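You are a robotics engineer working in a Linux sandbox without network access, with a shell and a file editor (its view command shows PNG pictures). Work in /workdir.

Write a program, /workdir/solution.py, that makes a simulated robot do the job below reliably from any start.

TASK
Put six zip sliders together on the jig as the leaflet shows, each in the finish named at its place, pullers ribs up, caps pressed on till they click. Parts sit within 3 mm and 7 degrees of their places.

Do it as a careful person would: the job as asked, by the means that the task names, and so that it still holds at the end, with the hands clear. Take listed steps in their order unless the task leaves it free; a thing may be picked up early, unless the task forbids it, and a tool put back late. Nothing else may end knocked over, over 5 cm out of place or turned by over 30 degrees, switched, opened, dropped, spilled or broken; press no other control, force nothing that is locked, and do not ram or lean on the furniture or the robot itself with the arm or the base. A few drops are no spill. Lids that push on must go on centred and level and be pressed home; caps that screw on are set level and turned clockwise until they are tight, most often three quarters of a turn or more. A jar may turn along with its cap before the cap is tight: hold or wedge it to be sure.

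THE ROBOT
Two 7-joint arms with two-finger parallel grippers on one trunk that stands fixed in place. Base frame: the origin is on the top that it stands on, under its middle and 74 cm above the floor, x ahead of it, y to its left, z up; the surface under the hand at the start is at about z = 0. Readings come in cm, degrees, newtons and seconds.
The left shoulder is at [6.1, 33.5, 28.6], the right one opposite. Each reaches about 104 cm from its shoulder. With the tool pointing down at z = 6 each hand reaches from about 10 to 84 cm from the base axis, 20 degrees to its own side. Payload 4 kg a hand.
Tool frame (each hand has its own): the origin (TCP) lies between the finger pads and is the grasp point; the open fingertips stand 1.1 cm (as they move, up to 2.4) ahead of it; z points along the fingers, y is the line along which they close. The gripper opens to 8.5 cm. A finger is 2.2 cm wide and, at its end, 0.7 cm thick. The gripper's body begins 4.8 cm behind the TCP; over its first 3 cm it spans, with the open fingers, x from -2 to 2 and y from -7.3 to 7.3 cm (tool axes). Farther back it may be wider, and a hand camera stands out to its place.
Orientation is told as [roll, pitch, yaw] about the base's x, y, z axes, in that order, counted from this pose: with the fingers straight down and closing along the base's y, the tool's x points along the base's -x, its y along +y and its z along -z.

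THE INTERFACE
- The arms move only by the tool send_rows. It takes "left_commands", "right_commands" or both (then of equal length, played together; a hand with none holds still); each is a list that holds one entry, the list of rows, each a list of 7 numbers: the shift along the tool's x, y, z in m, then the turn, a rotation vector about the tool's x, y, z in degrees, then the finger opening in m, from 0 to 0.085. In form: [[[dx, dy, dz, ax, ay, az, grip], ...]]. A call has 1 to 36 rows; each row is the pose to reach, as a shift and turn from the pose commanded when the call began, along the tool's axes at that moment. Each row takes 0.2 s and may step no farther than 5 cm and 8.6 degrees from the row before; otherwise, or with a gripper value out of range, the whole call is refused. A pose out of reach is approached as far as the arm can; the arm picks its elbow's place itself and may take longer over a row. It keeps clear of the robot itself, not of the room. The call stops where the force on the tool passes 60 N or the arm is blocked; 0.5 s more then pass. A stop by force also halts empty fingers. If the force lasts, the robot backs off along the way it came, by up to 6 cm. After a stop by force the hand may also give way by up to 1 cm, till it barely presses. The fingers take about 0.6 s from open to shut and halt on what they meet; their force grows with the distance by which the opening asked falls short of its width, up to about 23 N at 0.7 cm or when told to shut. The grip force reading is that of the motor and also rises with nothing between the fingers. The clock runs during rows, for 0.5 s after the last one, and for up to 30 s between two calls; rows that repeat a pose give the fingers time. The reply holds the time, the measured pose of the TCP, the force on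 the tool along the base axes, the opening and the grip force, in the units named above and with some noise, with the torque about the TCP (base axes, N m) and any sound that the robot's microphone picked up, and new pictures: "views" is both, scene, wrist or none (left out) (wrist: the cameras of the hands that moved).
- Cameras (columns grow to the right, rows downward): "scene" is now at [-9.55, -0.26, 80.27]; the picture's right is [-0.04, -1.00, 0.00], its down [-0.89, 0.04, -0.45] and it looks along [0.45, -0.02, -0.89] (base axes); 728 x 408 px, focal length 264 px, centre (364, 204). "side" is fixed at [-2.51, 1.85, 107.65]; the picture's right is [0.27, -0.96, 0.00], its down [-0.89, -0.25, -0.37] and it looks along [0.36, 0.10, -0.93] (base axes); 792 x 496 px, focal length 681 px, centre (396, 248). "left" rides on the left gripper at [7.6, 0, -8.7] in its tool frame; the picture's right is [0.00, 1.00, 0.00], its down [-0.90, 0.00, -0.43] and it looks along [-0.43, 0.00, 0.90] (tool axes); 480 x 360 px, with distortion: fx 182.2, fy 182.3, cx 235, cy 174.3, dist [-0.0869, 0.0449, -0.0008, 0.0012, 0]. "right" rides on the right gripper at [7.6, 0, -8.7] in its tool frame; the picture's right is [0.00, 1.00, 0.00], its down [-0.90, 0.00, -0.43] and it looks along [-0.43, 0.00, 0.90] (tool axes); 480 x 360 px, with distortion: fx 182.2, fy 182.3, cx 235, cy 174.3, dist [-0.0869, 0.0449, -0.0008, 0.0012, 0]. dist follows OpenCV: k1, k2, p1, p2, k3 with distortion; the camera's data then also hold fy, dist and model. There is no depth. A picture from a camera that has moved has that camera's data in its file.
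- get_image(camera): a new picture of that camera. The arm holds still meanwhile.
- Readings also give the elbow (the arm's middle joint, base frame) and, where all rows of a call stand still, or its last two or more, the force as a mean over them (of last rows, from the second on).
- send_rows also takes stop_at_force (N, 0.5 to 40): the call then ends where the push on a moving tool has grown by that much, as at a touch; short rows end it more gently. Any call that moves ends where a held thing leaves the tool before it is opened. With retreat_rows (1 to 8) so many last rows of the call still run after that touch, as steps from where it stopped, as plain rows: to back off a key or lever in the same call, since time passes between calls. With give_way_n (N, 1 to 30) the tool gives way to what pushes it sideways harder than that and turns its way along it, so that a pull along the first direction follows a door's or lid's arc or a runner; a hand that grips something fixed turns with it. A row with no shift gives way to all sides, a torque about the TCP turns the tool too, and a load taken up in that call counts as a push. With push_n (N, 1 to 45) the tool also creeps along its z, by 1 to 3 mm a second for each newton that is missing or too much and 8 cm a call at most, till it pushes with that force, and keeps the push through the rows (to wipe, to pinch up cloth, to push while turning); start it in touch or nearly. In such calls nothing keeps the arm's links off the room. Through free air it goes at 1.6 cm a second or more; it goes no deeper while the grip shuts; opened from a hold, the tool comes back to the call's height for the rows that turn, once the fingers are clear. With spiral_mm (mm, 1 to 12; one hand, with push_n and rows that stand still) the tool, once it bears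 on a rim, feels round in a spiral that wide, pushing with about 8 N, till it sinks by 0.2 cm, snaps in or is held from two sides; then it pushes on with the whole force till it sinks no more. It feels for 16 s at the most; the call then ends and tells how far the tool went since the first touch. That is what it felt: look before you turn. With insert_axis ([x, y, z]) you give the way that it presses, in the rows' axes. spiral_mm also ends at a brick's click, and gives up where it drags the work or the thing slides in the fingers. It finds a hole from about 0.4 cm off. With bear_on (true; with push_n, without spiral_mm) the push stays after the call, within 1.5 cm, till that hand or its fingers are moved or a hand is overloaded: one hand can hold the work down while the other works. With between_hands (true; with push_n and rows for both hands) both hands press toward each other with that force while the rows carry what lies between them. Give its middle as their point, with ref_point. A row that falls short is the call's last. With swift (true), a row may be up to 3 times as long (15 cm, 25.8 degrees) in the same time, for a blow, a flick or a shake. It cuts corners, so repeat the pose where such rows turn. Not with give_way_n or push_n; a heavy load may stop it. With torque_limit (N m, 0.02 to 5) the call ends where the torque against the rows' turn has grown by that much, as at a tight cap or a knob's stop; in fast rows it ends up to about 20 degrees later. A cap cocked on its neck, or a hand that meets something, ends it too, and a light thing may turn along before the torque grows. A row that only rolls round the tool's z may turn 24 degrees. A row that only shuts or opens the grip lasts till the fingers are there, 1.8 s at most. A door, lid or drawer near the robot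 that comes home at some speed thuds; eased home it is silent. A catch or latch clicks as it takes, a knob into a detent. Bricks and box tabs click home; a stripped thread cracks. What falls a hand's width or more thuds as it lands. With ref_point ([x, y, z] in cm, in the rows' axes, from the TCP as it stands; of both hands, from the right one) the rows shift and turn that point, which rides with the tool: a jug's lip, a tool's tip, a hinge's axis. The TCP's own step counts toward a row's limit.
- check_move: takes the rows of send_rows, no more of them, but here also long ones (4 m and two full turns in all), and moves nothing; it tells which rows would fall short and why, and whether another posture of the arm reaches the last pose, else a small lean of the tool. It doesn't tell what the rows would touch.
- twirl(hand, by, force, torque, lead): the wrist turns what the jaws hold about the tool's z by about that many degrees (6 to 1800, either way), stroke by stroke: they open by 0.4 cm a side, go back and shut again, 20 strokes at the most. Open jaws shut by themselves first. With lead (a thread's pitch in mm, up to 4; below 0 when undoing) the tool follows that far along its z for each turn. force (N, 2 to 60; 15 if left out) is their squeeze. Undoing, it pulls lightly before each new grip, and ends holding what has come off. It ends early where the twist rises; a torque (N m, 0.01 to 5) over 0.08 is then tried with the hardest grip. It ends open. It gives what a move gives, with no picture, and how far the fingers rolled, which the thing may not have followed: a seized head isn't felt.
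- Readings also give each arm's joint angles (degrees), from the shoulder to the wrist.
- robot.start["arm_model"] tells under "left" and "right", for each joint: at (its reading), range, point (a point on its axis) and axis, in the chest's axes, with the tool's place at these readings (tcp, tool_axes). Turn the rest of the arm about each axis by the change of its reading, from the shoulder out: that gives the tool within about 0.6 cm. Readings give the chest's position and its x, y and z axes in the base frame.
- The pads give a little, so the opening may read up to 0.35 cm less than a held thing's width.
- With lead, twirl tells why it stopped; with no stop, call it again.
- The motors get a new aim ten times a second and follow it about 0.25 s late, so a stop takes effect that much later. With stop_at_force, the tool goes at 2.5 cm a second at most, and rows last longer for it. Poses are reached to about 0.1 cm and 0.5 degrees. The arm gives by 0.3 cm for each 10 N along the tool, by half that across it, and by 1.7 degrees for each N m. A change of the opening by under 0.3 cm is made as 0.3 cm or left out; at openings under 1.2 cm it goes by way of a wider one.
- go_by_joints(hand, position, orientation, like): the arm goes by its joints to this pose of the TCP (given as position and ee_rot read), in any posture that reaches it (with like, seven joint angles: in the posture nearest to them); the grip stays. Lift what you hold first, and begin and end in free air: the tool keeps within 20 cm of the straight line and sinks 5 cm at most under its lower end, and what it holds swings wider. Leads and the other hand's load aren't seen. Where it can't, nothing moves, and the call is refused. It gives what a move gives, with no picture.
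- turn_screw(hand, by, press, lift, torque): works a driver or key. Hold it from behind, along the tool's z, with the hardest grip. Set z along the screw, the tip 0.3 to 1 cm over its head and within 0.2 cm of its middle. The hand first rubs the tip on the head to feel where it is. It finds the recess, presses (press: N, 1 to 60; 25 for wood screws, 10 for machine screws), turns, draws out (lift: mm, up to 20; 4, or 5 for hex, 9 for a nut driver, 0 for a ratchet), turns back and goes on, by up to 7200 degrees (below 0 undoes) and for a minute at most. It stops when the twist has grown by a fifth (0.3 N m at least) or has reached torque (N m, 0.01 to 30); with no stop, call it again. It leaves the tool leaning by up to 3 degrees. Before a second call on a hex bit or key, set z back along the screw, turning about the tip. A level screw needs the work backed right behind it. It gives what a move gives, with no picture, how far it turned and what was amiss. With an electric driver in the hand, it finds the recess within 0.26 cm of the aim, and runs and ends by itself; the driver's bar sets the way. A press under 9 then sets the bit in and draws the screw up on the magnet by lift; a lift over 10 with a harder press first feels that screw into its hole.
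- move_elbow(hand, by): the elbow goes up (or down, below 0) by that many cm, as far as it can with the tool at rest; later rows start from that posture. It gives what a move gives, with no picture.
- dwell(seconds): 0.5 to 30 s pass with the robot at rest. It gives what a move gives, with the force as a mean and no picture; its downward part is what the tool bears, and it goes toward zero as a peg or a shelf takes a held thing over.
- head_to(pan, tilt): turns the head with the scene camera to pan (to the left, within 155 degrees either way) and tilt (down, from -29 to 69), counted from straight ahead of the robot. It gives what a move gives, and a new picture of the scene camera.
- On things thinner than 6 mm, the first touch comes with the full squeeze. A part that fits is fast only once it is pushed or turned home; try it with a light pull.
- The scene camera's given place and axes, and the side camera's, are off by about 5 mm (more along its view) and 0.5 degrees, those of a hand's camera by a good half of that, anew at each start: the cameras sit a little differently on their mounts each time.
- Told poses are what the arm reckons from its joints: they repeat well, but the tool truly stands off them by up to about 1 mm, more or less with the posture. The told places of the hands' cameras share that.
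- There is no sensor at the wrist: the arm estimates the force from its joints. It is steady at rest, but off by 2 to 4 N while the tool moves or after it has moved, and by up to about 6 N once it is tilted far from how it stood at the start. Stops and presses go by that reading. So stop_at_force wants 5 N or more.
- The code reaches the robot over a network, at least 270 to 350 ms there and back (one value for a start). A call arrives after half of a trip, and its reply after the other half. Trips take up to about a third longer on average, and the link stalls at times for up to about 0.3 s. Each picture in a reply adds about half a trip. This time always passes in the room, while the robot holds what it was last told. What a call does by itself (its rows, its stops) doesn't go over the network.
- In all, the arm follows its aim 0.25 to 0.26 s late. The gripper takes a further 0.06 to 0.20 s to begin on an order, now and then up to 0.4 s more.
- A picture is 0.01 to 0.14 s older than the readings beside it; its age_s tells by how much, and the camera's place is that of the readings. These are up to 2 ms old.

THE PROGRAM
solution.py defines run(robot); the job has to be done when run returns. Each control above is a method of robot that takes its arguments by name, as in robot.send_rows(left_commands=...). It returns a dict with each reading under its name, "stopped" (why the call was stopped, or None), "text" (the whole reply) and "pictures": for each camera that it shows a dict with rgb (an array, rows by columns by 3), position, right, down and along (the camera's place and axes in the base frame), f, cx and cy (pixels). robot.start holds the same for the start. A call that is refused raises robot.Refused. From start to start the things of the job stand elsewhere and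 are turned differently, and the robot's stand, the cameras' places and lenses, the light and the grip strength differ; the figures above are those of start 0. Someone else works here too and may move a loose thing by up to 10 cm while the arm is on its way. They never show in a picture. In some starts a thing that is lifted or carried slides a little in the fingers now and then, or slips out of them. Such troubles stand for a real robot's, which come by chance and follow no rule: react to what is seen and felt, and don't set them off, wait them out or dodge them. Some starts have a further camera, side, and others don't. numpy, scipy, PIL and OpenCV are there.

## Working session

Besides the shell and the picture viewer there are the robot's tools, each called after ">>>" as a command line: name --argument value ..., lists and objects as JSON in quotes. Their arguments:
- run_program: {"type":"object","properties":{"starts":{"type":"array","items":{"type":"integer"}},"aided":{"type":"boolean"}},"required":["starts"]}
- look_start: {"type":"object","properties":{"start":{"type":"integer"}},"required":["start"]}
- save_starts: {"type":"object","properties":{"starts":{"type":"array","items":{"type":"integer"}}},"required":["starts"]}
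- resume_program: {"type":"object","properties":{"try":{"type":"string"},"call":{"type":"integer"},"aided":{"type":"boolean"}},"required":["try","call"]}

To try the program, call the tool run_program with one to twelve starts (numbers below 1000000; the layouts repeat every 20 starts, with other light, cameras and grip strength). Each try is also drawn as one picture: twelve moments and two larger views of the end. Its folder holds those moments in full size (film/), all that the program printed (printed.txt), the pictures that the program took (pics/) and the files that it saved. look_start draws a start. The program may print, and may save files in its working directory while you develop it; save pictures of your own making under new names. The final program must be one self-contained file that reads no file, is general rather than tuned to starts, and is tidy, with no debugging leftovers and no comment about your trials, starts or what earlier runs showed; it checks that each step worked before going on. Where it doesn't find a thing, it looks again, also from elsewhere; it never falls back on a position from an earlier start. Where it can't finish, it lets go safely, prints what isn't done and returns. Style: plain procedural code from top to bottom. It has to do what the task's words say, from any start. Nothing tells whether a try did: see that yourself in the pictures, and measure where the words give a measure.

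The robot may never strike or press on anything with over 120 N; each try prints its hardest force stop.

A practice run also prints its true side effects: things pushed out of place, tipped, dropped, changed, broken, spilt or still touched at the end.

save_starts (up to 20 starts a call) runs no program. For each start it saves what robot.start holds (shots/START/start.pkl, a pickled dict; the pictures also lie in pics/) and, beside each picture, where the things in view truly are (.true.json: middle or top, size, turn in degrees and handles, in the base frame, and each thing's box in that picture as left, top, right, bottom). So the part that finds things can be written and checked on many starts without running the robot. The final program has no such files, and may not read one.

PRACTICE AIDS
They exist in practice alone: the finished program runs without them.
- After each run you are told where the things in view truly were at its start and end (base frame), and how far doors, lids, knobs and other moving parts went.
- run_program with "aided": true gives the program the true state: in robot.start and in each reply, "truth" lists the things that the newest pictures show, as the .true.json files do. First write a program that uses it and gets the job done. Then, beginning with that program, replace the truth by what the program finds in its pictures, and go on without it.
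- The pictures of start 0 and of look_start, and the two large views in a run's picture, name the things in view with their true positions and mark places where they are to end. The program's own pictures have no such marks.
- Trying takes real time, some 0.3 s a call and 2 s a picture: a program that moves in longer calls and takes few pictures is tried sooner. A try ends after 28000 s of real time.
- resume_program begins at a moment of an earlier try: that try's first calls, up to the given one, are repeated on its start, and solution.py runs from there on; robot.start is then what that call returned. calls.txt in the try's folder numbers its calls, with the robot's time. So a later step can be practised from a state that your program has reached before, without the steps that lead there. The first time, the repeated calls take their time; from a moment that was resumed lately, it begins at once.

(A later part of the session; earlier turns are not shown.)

```bash
cd /workdir && cat src/h_work.py src/z_run.py; cat build.py ed.py devlog.py dv.py mkres.py lv.py
```

```text
# ---------------------------------------------------------------- taking, carrying and setting down

CARRY_GAP, CARRY_HEIGHT = 1.1, 3.15


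def holds(job, plan):
    return plan.width - 0.4 < width(job, plan.hand) < plan.width + 0.35


def held_pose(job, hand):
    return tool_pose(job, hand) @ np.linalg.inv(job.held.grip)


def lower(job, hand, goal, force=10):
    """Brings a hand the last stretch to a pose, with a halt on the way that corrects its aim."""
    return (move(job, hand, [goal @ frame((0, 0, -0.9))], hold=1, stop_at_force=force)
            and move(job, hand, [goal], hold=1, step=0.5, stop_at_force=force))


def let_go(job, hand, opening):
    """Opens the fingers and draws them away."""
    if job.held is not None:
        job.held.pose = held_pose(job, hand)
    move(job, hand, opening=opening, hold=3, touching=True)
    job.held = None
    move(job, hand, [job.aim[hand] @ frame((0, 0, -2.5))], step=1.0)


def take(job, part, plan):
    """Shuts a hand on a part, after a last look at it; gives False if it doesn't hold it."""
    hand, shape, middle, job.fresh = plan.hand, SHAPES[part.kind], middle_of(part), None
    view = photograph(job, hand, plan.pose @ frame((0, 0, -3.5)), plan.opening)
    check = fit(shape, part.pose, [view], (0.3, 0.3, 0.02, 0.001, 0.001, 5), cover(job, middle, part))
    moved = np.abs(apply(check.pose, shape.points) - apply(part.pose, shape.points)).max()
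    print("  check", round(moved, 2), np.round(check.shares, 2))  #dev
    if (moved > 0.3 or check.shares[0] < 0.33) and not part.confirmed:
        part.confirmed = look_again(job, part, hand) and apart(middle_of(part), middle) < 0.3
        return False
    part.confirmed = False
    if lower(job, hand, plan.pose):
        if part.kind == "puller" and plan.grip[2, 3] > tip_depth(plan.width) and abs(plan.grip[0, 2]) < 0.01:
            move(job, hand, [shifted(plan.pose, z=-0.45)], step=0.2, touching=True)
        move(job, hand, opening=0.0, hold=4, touching=True)
        x, _, z = undo(plan.pose, tool_pose(job, hand)[:3, 3])
        part.grip = plan.grip @ frame((x, 0, z))
        log_state(job, hand, "shut", part)  #dev
        if holds(job, plan):
            job.held = part
            return True
    part.failures, part.misses = part.failures + 1, part.misses + 1
    let_go(job, hand, plan.opening)
    look_again(job, part, hand)
    return False


def ways_across(job, start, end):
    """Lists of stops between two points: first those that keep off the holders and are short."""
    (_, first, _), (_, last, _) = undo(job.jig, [start, end])
    stops = [(LANE_X, last), (LANE_X, first), (RACK_X, last)] + [(x, y) for x in (LANE_X, 9.0) for y in (-19.5, 19.5)]
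    stops = [apply(job.jig, (x, y, start[2] - PLATE_TOP)) for x, y in stops]

    def cost(way):
        corners = [start, *way, (end[0], end[1], start[2])]
        x, y, _ = undo(job.jig, np.vstack([along_line(np.array(a), np.array(b), 0.5) for a, b in zip(corners, corners[1:])])).T
        return len(x) + 10 * ((x > -4.6) & (x < 8) & (np.abs(y) < 17)).sum()

    return sorted((way for count in range(4) for way in permutations(stops, count)), key=cost)


def skim(job, plan, goal):
    """Poses that take the held part to above a goal, low and over level ground, where a slip does least harm."""
    hand, part, at = plan.hand, job.held, job.aim[plan.hand]
    middle = undo(part.grip, SHAPES[part.kind].middle)
    start, end = apply(at, middle), apply(goal, middle)
    points = np.vstack([undo(part.grip, SHAPES[part.kind].points[::3]), finger_points(plan.width + 0.35, plan.width)])
    height = np.maximum(cv2.dilate(obstacles(job, part)[1], np.ones((5, 5))) + CARRY_GAP, CARRY_HEIGHT)
    need = min(0.8, *room(job, hand, np.array([at, goal]))) - 0.3
    for way in ways_across(job, start, end)[:25]:
        for turning_leg in np.argsort(-np.linalg.norm(np.diff([start, *way, end], axis=0), axis=1)):
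            axes = [(at if leg < turning_leg else goal)[:3, :3] for leg in range(len(way))]
            poses = np.array([at] + path(job, hand, [frame(stop - turned @ middle, turned) for stop, turned in zip(way, axes)] + [goal], 1.8))
            poses[:, 2, 3] = ndimage.maximum_filter1d(poses[:, 2, 3] - headroom(job, height, poses, points), 5)
            if room(job, hand, poses).min() > need:
                return [poses[0], *poses, poses[-1]]
    return route(job, hand, goal)[:-1]


def carry(job, plan, goal):
    """Carries the held part to a pose of the hand; looks for the part and gives False if it was lost on the way."""
    hand, part = plan.hand, job.held
    if move(job, hand, [shifted(job.aim[hand], z=0.8)], step=0.4, touching=True) and holds(job, plan):
        move(job, hand, skim(job, plan, goal) + [goal], hold=1)
    return still_held(job, plan, part)


def still_held(job, plan, part):
    """Whether the hand still holds a part; if not, the part is looked for."""
    if not holds(job, plan):
        part.pose, job.held = held_pose(job, plan.hand), None
        move(job, plan.hand, [shifted(job.aim[plan.hand], z=2.5)])
        lose(job, part, middle_of(part))
    return job.held is part


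def set_down(job, part, plan):
    """Stands the held part where it can be gripped better, and looks at how it lies."""
    hand = plan.hand
    if carry(job, plan, shifted(plan.stop, z=0.9)):
        move(job, hand, [plan.stop], hold=1, step=0.5, stop_at_force=8)
        log_state(job, hand, "set down", part)  #dev
        let_go(job, hand, plan.width + 1.0)
        look_again(job, part, hand)


# ---------------------------------------------------------------- assembling

def off_seat(place, part):
    """How far a part is from its seat: along the holder, across it, upward, and in degrees."""
    seat = seat_of(place, part.kind)
    ends = np.array([(0.0, 0, 0)] if part.kind == "cap" else [(-1.5, 0, 0), (1.5, 0, 0)])
    x, y, z = np.abs(undo(seat, apply(part.pose, SHAPES[part.kind].middle + ends)) - SHAPES[part.kind].middle - ends).max(0)
    turned = angle_between(part.pose[:3, 0], seat[:3, 0])
    return np.array([x, y, z, max(min(turned, 180 - turned) if part.kind == "cap" else turned, angle_between(part.pose[:3, 2], seat[:3, 2]))])


def sits_well(place, part, leeway=0.0):
    """Whether a body or a puller lies at its seat, truly enough for the next part to go on."""
    limits = np.array((0.17, 0.17, 0.1, 4) if part.kind == "body" else (0.12, 0.14, 0.2, 4))
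    return (off_seat(place, part) < limits + min(leeway + 0.03 * part.failures, 0.11)).all()


def seat_part(job, place, part):
    part.seated, place.parts[part.kind] = True, part
    note_supports(job)


def measure_place(job, place):
    """Measures a holder and the parts on it in the latest views; a part that has left its seat counts as loose again."""
    views, offset = job.look.views, float(np.clip(place.y, HOLDER_YS[-2], HOLDER_YS[1]))
    found = fit(HOLDERS, job.jig @ frame((0, offset, 0)), views, (0.3, 0.3, 0.001, 0.001, 0.001, 0.001), cover(job, place.holder[:3, 3]))
    place.holder, place.hand = found.pose @ frame((0, place.y - offset, 0)), job.look.hand
    print("  holder", np.round(undo(job.jig, place.holder[:3, 3]) - (0, place.y, 0), 2), np.round(found.shares, 2))  #dev
    well = True
    for kind, part in list(place.parts.items()):
        if well:
            found = fit_at_seat(job, place, kind, views, part)
            part.pose = found.pose
            well = np.mean(found.shares) > 0.27 and sits_well(place, part, 0.05)
        if not well:
            part.seated, part.failures = False, part.failures + 1
            del place.parts[kind]
    note_supports(job)
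    return well


def slide_body(job, part, plan, place):
    """Slides the held body along the plate onto its holder's tongue, up to the stop."""
    hand, way = plan.hand, place.holder[:3, 0]
    home = seat_of(place, "body") @ part.grip
    home[2, 3] = job.aim[hand][2, 3] - 0.08
    left = (home[:3, 3] - job.aim[hand][:3, 3]) @ way
    move(job, hand, [shifted(home, *(-way * left))], hold=1, step=0.4, touching=True)
    log_state(job, hand, "lined up", part)  #dev
    move(job, hand, [shifted(home, *(way * 0.22))], hold=2, step=0.4, touching=True, stop_at_force=16)
    short = (home[:3, 3] - tool_pose(job, hand)[:3, 3]) @ way
    log_state(job, hand, "slid short %.2f" % short, part)  #dev
    back = left - short if short > 0.5 else 0.0
    move(job, hand, [shifted(tool_pose(job, hand), *(-way * back))], hold=1, step=0.4, touching=True)
    let_go(job, hand, 3.0)
    return True


def hover(job, part, plan, goal):
    """Carries the held part to a pose and notes how it sits in the fingers by then; gives False if it was lost."""
    if not carry(job, plan, goal @ part.grip):
        return False
    view = photograph(job, plan.hand)
    if not still_held(job, plan, part):
        return False
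    shape, pose = SHAPES[part.kind], held_pose(job, plan.hand)
    fits = [fit(shape, pose @ frame((x, 0, z)), [view], (0.3, 0.02, 0.03, 0.001, 4, 0.3), nothing)
            for x, z in ((0, 0), (0.35, 0), (-0.35, 0))]
    found = max(fits, key=lambda found: found.score)
    log_hand(job, plan.hand, part, pose, found)  #dev
    if found.shares[0] > 0.4:
        part.grip = frame((-undo(pose, apply(found.pose, shape.middle))[0], 0, 0)) @ part.grip
    return True


def lay_puller(job, part, plan, place):
    """Lays the held puller with its crossbar between the body's lugs and its tail in the holder's cradle."""
    hand, seat = plan.hand, seat_of(place, "puller")
    if not hover(job, part, plan, shifted(seat, z=1.3)):
        return False
    goal = shifted(seat @ part.grip, z=0.04)
    move(job, hand, [shifted(goal, z=0.7)], hold=1, step=0.5)
    move(job, hand, [goal], hold=1, step=0.3, touching=True, stop_at_force=8)
    log_state(job, hand, "laid", part)  #dev
    let_go(job, hand, 2.8)
    return True


def set_cap(job, part, plan, place):
    """Sets the held cap over the body's lugs, as far down as it goes with a light push."""
    hand, seat = plan.hand, seat_of(place, "cap")
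    if not hover(job, part, plan, seat @ frame((LANE_X - SEAT["cap"][0], 0, 0.3))):
        return False
    goal = seat @ part.grip
    move(job, hand, [shifted(job.aim[hand], z=0.7), shifted(goal, z=1.0), shifted(goal, z=0.75)], hold=1, step=1.0)
    if not still_held(job, plan, part):
        return False
    move(job, hand, [shifted(goal, z=0.65)], hold=1)
    log_state(job, hand, "over %s" % np.round(tool_pose(job, hand)[:3, 3] - goal[:3, 3], 2), part)  #dev
    move(job, hand, [shifted(goal, z=0.05)], hold=2, step=0.2, touching=True)
    log_state(job, hand, "set %.2f" % (tool_pose(job, hand)[2, 3] - goal[2, 3]), part)  #dev
    move(job, hand, [shifted(tool_pose(job, hand), z=0.03)], touching=True)
    let_go(job, hand, 2.2)
    return True


def press_cap(job, part, place, hand):
    """Presses a cap that stands at its seat with the shut fingertips, ever harder; gives whether it clicked."""
    tops = np.array([seat_of(place, "cap") @ hand_at((0, 0, 0.83 + tip_depth(0.0)), yaw) for yaw in (0, 180)])
    near = tops[:, :3, 0] @ job.aim[hand][:3, 0] > 0
    top = tops[np.argmin(strain(job, hand, tops) - 50 * near)]
    if apart(job.aim[hand][:3, 3], top[:3, 3]) > 1.5:
        travel(job, hand, shifted(top, z=2.5))
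    move(job, hand, [shifted(top, z=1.5)], opening=0.0, hold=4)
    clicked = False
    for depth in (0.3, 0.7, 0.95, 1.2, 1.5):
        moved = move(job, hand, [shifted(top, z=-depth)], hold=2, step=0.3, touching=True)
        clicked, height = "snap" in job.now["text"], tool_pose(job, hand)[2, 3] - top[2, 3]
        log_state(job, hand, "press %.2f: %.2f" % (depth, height), None)  #dev
        if clicked or not moved or not -0.25 < height < 0.75:
            break
    move(job, hand, [shifted(top, z=2.5)], step=1.0)
    if clicked:
        part.pose = seat_of(place, "cap")
        seat_part(job, place, part)
    return clicked


def fit_on(job, part, plan, place):
    """Takes a part, fits it at its place and checks the outcome."""
    hand = plan.hand
    if part.kind != "body" and place.hand != hand:
        look_at(job, seat_of(place, "body")[:3, 3], hand)
    if (part.kind == "body" or place.hand != hand) and not measure_place(job, place):
        return
    if not take(job, part, plan) or not {"body": slide_body, "puller": lay_puller, "cap": set_cap}[part.kind](job, part, plan, place):
        return
    if part.kind == "cap" and press_cap(job, part, place, hand):
        return
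    views = look_at(job, place.holder[:3, 3] + (-1, 0, 0), hand)
    found = fit_at_seat(job, place, part.kind, views, part)
    if part.kind != "cap":
        part.pose, part.flat, part.hand = found.pose, found.flat, hand
        if np.mean(found.shares) > 0.33 and measure_place(job, place) and sits_well(place, part):
            seat_part(job, place, part)
            return
    part.failures, place.hand = part.failures + 1, None
    look_again(job, part, hand, views)


def on_the_plate(job, part):
    x, y, _ = undo(job.jig, middle_of(part))
    return PLATE[0] < x < PLATE[1] + 1 and abs(y) < PLATE[3]


def in_the_way(place, kind, part):
    """Whether a loose part lies where the hand and its load pass to fit a part of this kind."""
    x, y, _ = undo(place.holder, apply(part.pose, SHAPES[part.kind].points)).T
    return ((x > (-7.8 if kind == "body" else -3.4)) & (x < 4) & (np.abs(y) < (2.2 if kind != "cap" else 1.2))).any()


def work_on(job, place, kind):
    """Does the next thing that it takes to get a part of the right finish onto its place."""
    loose = [part for part in job.parts if not part.seated]
    wanted = [part for part in loose if part.kind == kind and part.finish == place.finish]
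    if not wanted:
        take_stock(job, survey(job))
        place.tries[kind] += 6
        return
    plans = [(plan_grip(job, part, place, part.failures % 3 != 2), part) for part in wanted]
    plan, part = min(plans, key=lambda pair: (pair[0].cost if pair[0] else 200) + 4 * pair[1].failures - 30 * on_the_plate(job, pair[1])
                     + apart(middle_of(pair[1]), place.holder[:3, 3]) / 8)
    log_plan(job, part, plan, place)  #dev
    if kind != "cap" and job.fresh is part and sits_well(place, part):
        seat_part(job, place, part)
    elif kind == "cap" and part.failures % 2 == 0 and (off_seat(place, part) < (0.2, 0.2, 0.7, 20)).all():
        if not press_cap(job, part, place, part.hand or place.hand or HANDS[int(place.y < 0)]):
            part.failures += 1
            look_again(job, part, part.hand)
    elif part.misses > 3:
        job.false.append(part)
        lose(job, part, middle_of(part))
    elif plan is None:
        part.failures += 1
        look_again(job, part)
    elif plan.stop is not None:
        if take(job, part, plan):
            set_down(job, part, plan)
    elif kind == "body" and (job.fresh is not part or part.hand != plan.hand):
        look_again(job, part, plan.hand)
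    else:
        fit_on(job, part, plan, place)


# ---------------------------------------------------------------- the job

MOST_TRIES = 20


def begin(robot):
    job = SimpleNamespace(robot=robot, now=robot.start, jig=None, board=None, held=None, fresh=None, look=None, parts=[], false=[], places=[],
                          aim={}, opening={}, shoulder={}, roll_sign={}, mount={}, lens={}, easy_joints={})
    for hand in HANDS:
        arm = robot.start["arm_model"][hand]
        job.aim[hand], job.opening[hand] = tool_pose(job, hand), 8.5
        job.shoulder[hand] = np.add(arm["point"][1], robot.start["chest position"])
        job.roll_sign[hand] = -np.sign(np.dot(arm["axis"][6], arm["tool_axes"][2]))
    return job


def get_bearings(job):
    """Calibrates the hands' cameras, finds the jig and reads its labels; gives the views taken, or None."""
    for hand in HANDS:
        move(job, hand, [shifted(job.aim[hand], z=3)])
        park(job, hand)
        job.easy_joints[hand] = job.now[hand + "_joint angles"]
    views = []
    for hand in HANDS:
        shots = []
        for pose in survey_poses(job, hand):
            travel(job, hand, pose, hold=3)
            move(job, hand, views="wrist")
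            log_picture(job, hand)  #dev
            shots.append((job.now["pictures"][hand], tool_pose(job, hand)))
        job.mount[hand] = find_mount([picture for picture, _ in shots[:3]])
        job.lens[hand] = make_view(shots[0][0], np.eye(4), job.mount[hand], 8.5)
        views += [make_view(picture, tool, job.mount[hand], 8.5) for picture, tool in shots]
    job.jig = find_jig(views)
    if job.jig is None:
        views += survey(job)
        job.jig = find_jig(views)
    if job.jig is None:
        return None
    job.board = job.jig
    note_supports(job)
    for ys in (HOLDER_YS[:3], HOLDER_YS[3:]):
        close = [photograph(job, "right", job.jig @ hand_at((-9, ys[1] + y, 8), 180)) for y in (2.5, -2.5)]
        job.places += [SimpleNamespace(y=y, holder=job.jig @ frame((0, y, 0)), finish=read_label(job.jig, close, y),
                                       parts={}, tries=dict.fromkeys(KINDS, 0), hand=None) for y in ys]
    return views


def assemble(job):
    views = get_bearings(job)
    if views is None:
        return
    take_stock(job, views)
    log_stock(job)  #dev
    first, others = job.places[0], job.places[1:]
    steps = [(first, kind) for kind in KINDS] + [(place, kind) for kind in KINDS for place in others]
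    while True:
        todo = [(place, kind) for place, kind in steps if len(place.parts) == KINDS.index(kind) and place.tries[kind] < MOST_TRIES]
        if not todo or job.now["time"] > TIME_ALLOWED:
            return
        place, kind = todo[0]
        place.tries[kind] += 1
        work_on(job, place, kind)


def run(robot):
    job = begin(robot)
    try:
        assemble(job)
    finally:
        log_dump(job)  #dev
    for hand in HANDS:
        park(job, hand)
    if not job.places:
        print("Not done: the jig wasn't found.")
    for number, place in enumerate(job.places, 1):
        for kind in KINDS:
            if kind not in place.parts:
                print(f"Not done: the {place.finish} {kind} at place {number} from the left.")
import glob,sys
s=''.join(open(f).read() for f in sorted(glob.glob('/workdir/src/*.py')))
if 'final' in sys.argv: s=''.join(l for l in s.splitlines(True) if not l.rstrip().endswith('#dev'))
else:
    s+=open('/workdir/devlog.py').read()
    for f in sys.argv[1:]: s+=open(f).read()
open('/workdir/solution.py','w').write(s); compile(s,'solution.py','exec'); print(len(s.splitlines()),'lines')
def sub(path, old, new, count=1):
    s=open(path).read(); assert s.count(old)>=1, (path, old); open(path,'w').write(s.replace(old,new,count))
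def cut(path, start, end=None):
    s=open(path).read(); i=s.index(start); j=s.index(end,i) if end else len(s); return s[i:j]
def swap(path, start, end, new): sub(path, cut(path,start,end), new)
A,B,C,D,E,F,G,H,Z=['/workdir/src/'+f+'.py' for f in 'a_head b_see c_find d_parts e_move f_stock g_plan h_work z_run'.split()]


import pickle, time
LOG, STATES = [], []
def _r(v, n=2): return np.round(np.asarray(v, float), n).tolist()
def _truth(job, kind, p):
    T = [t for t in job.now.get("truth") or [] if kind in t["name"] and apart(t["centre"], p) < 3]
    if not T: return ""
    t = min(T, key=lambda t: apart(t["centre"], p))
    return "T[%s %s y%d t%d]" % (t["name"][0], _r(np.subtract(t["centre"], p)), wrap(t["yaw"] + 90), t["tilt"])
def _pose(kind, pose): return "%s y%.0f t%.0f" % (_r(apply(pose, SHAPES[kind].middle)), heading(pose[:, 0]), angle_between(pose[:3, 2], (0, 0, 1)))
def log_call(job, hand, aim):
    job.calls = getattr(job, "calls", 0) + 1
    t = job.now["text"]
    if job.now["stopped"] or "out of reach" in t or "leant" in t:
        print("  !! call", job.calls, hand, job.now[hand + "_position"], "aim", _r(aim[:3, 3], 1), str(job.now["stopped"])[:70], [l[:120] for l in t.split("\n") if "out of reach" in l or "leant" in l])
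    elif "heard" in t and "snap" not in t:
        print("  !! call", job.calls, [l[:80] for l in t.split("\n") if "heard" in l])
def log_picture(job, hand):
    LOG.append(dict(tag="c%d" % job.calls, hand=hand, tool=tool_pose(job, hand), width=width(job, hand), cam=job.now["pictures"][hand], truth=job.now.get("truth")))
def log_found(job, tag, spot, f):
    print(" ", tag, "p%d" % (len(LOG) - 1), _r(spot[:2], 1), f and "%s %s %s %s s%.1f tr%.1f %s %s %s" % (f.finish, f.kind, _pose(f.kind, f.pose), "flat" if f.flat else "LEAN", f.score, f.trust, _r(f.shares), _r(f.colour, 1), _truth(job, f.kind, apply(f.pose, SHAPES[f.kind].middle))))
def log_state(job, hand, tag, part):
    r = job.now
    print("  " + tag, "c%d" % job.calls, r[hand + "_position"], "F", r[hand + "_contact_force"], "w", width(job, hand), "SNAP" if "snap" in r["text"] else "")
def log_seat(job, place, f):
    rel = np.linalg.inv(seat_of(place, f.kind)) @ f.pose
    print("  seat p%d" % (len(LOG) - 1), f.kind, _r(rel[:3, 3]), _r(Rotation.from_matrix(rel[:3, :3]).as_rotvec(degrees=True), 1), "s%.1f" % f.score, _r(f.shares), _truth(job, f.kind, apply(f.pose, SHAPES[f.kind].middle)))
def log_hand(job, hand, part, pose, f):
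    rel = np.linalg.inv(pose) @ f.pose
    LOG[-1]["held"] = (part.kind, pose)
    print("  in hand p%d" % (len(LOG) - 1), _r(rel[:3, 3]), _r(Rotation.from_matrix(rel[:3, :3]).as_rotvec(degrees=True), 1), "s%.1f" % f.score, _r(f.shares), _truth(job, part.kind, apply(pose, SHAPES[part.kind].middle)))
def log_plan(job, part, plan, place):
    job.mark = job.calls
    STATES.append((job.calls, pickle.dumps({k: v for k, v in vars(job).items() if k not in ("robot", "now", "look", "lens", "rest", "ground", "fresh")})))
    print("PLAN t%d c%d" % (job.now["time"], job.calls), [p is place for p in job.places].index(True), part.finish, part.kind, _pose(part.kind, part.pose), plan and "%s w%.1f o%.1f cost %.1f lean %.0f %s" % (plan.hand, plan.width, plan.opening, plan.cost, angle_between(plan.pose[:3, 2], (0, 0, -1)),
          "FIT" if plan.stop is None else "stop " + _pose(part.kind, plan.stop @ np.linalg.inv(plan.grip))))
def log_stock(job):
    print("jig", _r(job.jig[:3, 3]), [p.finish[0] for p in job.places], "t", job.now["time"], "missing", missing(job), len(job.parts))
def log_dump(job):
    print("END t", job.now["time"], "calls", job.calls, "pictures", len(LOG), "cpu %.0f" % time.process_time(), "MB", __import__("resource").getrusage(0).ru_maxrss // 1000)
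    pickle.dump(LOG + [dict(tag="job", jig=job.jig, mount=job.mount, shoulder=job.shoulder, states=STATES)], open("log.pkl", "wb"))
"""dev helpers on top of the src pieces"""
import os,glob,pickle,time,sys
os.environ['OMP_NUM_THREADS']='1';os.environ['OPENBLAS_NUM_THREADS']='1'
for _f in sorted(glob.glob('/workdir/src/[a-y]_*.py')): exec(compile(open(_f).read(),_f,'exec'))
from mont import mont
cv2.setNumThreads(1)
RUNS=sorted(glob.glob('/workdir/runs/007_*'))+sorted(glob.glob('/workdir/runs/016_*'))
def log(r): return pickle.load(open(r+'/log.pkl','rb'))
NOMINAL=frame(CAMERA_AT,CAMERA_AXES)
def overlay(view,items,centre=None,half=(42,42),s=4,text='',hides=None,gamma=.75):
    if centre is None: centre=apply(items[0][1],items[0][0].middle)
    u=np.clip(project(view,centre).round().astype(int),half,np.array([480,360])-half); o=u-half
    im=view.rgb[o[1]:u[1]+half[1],o[0]:u[0]+half[0],::-1]
    im=cv2.resize(np.ascontiguousarray(im),None,fx=s,fy=s,interpolation=cv2.INTER_CUBIC); im=(255*(im/255.)**gamma).astype(np.uint8)
    for shape,pose in items:
        g=in_sight(shape,pose,view,hides or nothing)
        for i,ol in zip(g.seen,g.outline):
            a,b=[((project(view,apply(pose,shape.points[i]+k*shape.tangents[i]))-o+.5)*s-.5)*16 for k in(-.25,.25)]
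            cv2.line(im,tuple(a.astype(int).tolist()),tuple(b.astype(int).tolist()),(255,0,255) if ol else (255,255,0),1,cv2.LINE_AA,4)
    im=np.ascontiguousarray(im[::-1,::-1])
    for k,t in enumerate(text.split('\n')): cv2.putText(im,t,(2,12+13*k),0,0.42,(0,0,255),1,cv2.LINE_AA)
    return im
def show(ims,cols,out='/workdir/v/a.png'): mont(ims,out,cols=cols,flip=False)
np.set_printoptions(precision=2,suppress=True,linewidth=200)
exec(open('/workdir/devlog.py').read())
SH={'left':np.array([6.1,33.5,28.6]),'right':np.array([6.1,-33.5,28.6])}
def fake_job(jig):
    job=SimpleNamespace(jig=jig,board=jig,parts=[],false=[],held=None,shoulder=SH,now={'time':0},calls=0)
    job.places=[SimpleNamespace(y=y,holder=jig@frame((0,y,0)),finish=f,parts={},hand=None) for y,f in zip(HOLDER_YS,'gold black silver black silver gold'.split())]
    note_supports(job); return job
def load_state(run,i=None,call=None):
    L=log(run); S=L[-1]['states']
    c,s=S[i] if i is not None else [x for x in S if x[0]==call][-1]
    job=SimpleNamespace(**pickle.loads(s)); job.fresh=job.look=None; job.board=getattr(job,"board",job.jig); job.easy_joints=getattr(job,"easy_joints",{}); note_supports(job)
    job.now={'time':0,'left_joint angles':[0]*7,'right_joint angles':[0]*7}
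    e=next(e for e in L if 'cam' in e)
    job.lens={h:make_view(e['cam'],np.eye(4),job.mount[h],8.5) for h in HANDS}
    return job,L
"""mkres.py RUN CALL [extra.py...] : builds solution.py that goes on from a saved state"""
import sys,base64,zlib,subprocess
from dv import *
job,L=load_state(sys.argv[1],call=int(sys.argv[2]))
d={k:v for k,v in vars(job).items() if k not in('now','rest','ground')}
d['lens']={h:SimpleNamespace(pose=v.pose,focal=v.focal,centre=v.centre,free=v.free) for h,v in job.lens.items()}
open('/tmp/res.py','w').write('''

import base64, zlib
def begin(robot):
    job = SimpleNamespace(**pickle.loads(zlib.decompress(base64.b64decode(%r))))
    job.robot, job.now = robot, robot.start
    upgrade(job)
    note_supports(job)
    return job
def upgrade(job): pass
def get_bearings(job): return []
_take_stock = take_stock
def take_stock(job, views, doubts=()):
    if views: _take_stock(job, views, doubts)
'''%base64.b64encode(zlib.compress(pickle.dumps(d))))
subprocess.run(['python','build.py','/tmp/res.py']+sys.argv[3:])
import sys,pickle,numpy as np,cv2
from mont import mont
L=[e for e in pickle.load(open(sys.argv[1]+'/log.pkl','rb')) if 'cam' in e]
sel=eval(sys.argv[2]) if len(sys.argv)>2 else range(len(L))
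crop=eval(sys.argv[3]) if len(sys.argv)>3 else (140,90,340,280)
sc=float(sys.argv[4]) if len(sys.argv)>4 else 2
cols=int(sys.argv[5]) if len(sys.argv)>5 else 4
ims=[]
for i in sel:
    im=L[i]['cam']['rgb'][crop[1]:crop[3],crop[0]:crop[2],::-1][::-1,::-1]
    im=cv2.resize(np.ascontiguousarray(im),None,fx=sc,fy=sc,interpolation=cv2.INTER_CUBIC)
    im=(255*(im/255.)**0.75).astype(np.uint8)
    t=L[i]['tag']; cv2.putText(im,'%d %s'%(i,t if isinstance(t,str) else t[0]),(3,16),0,0.55,(0,0,255),2)
    ims.append(im)
mont(ims,'v/a.png',cols=cols,flip=False)
```

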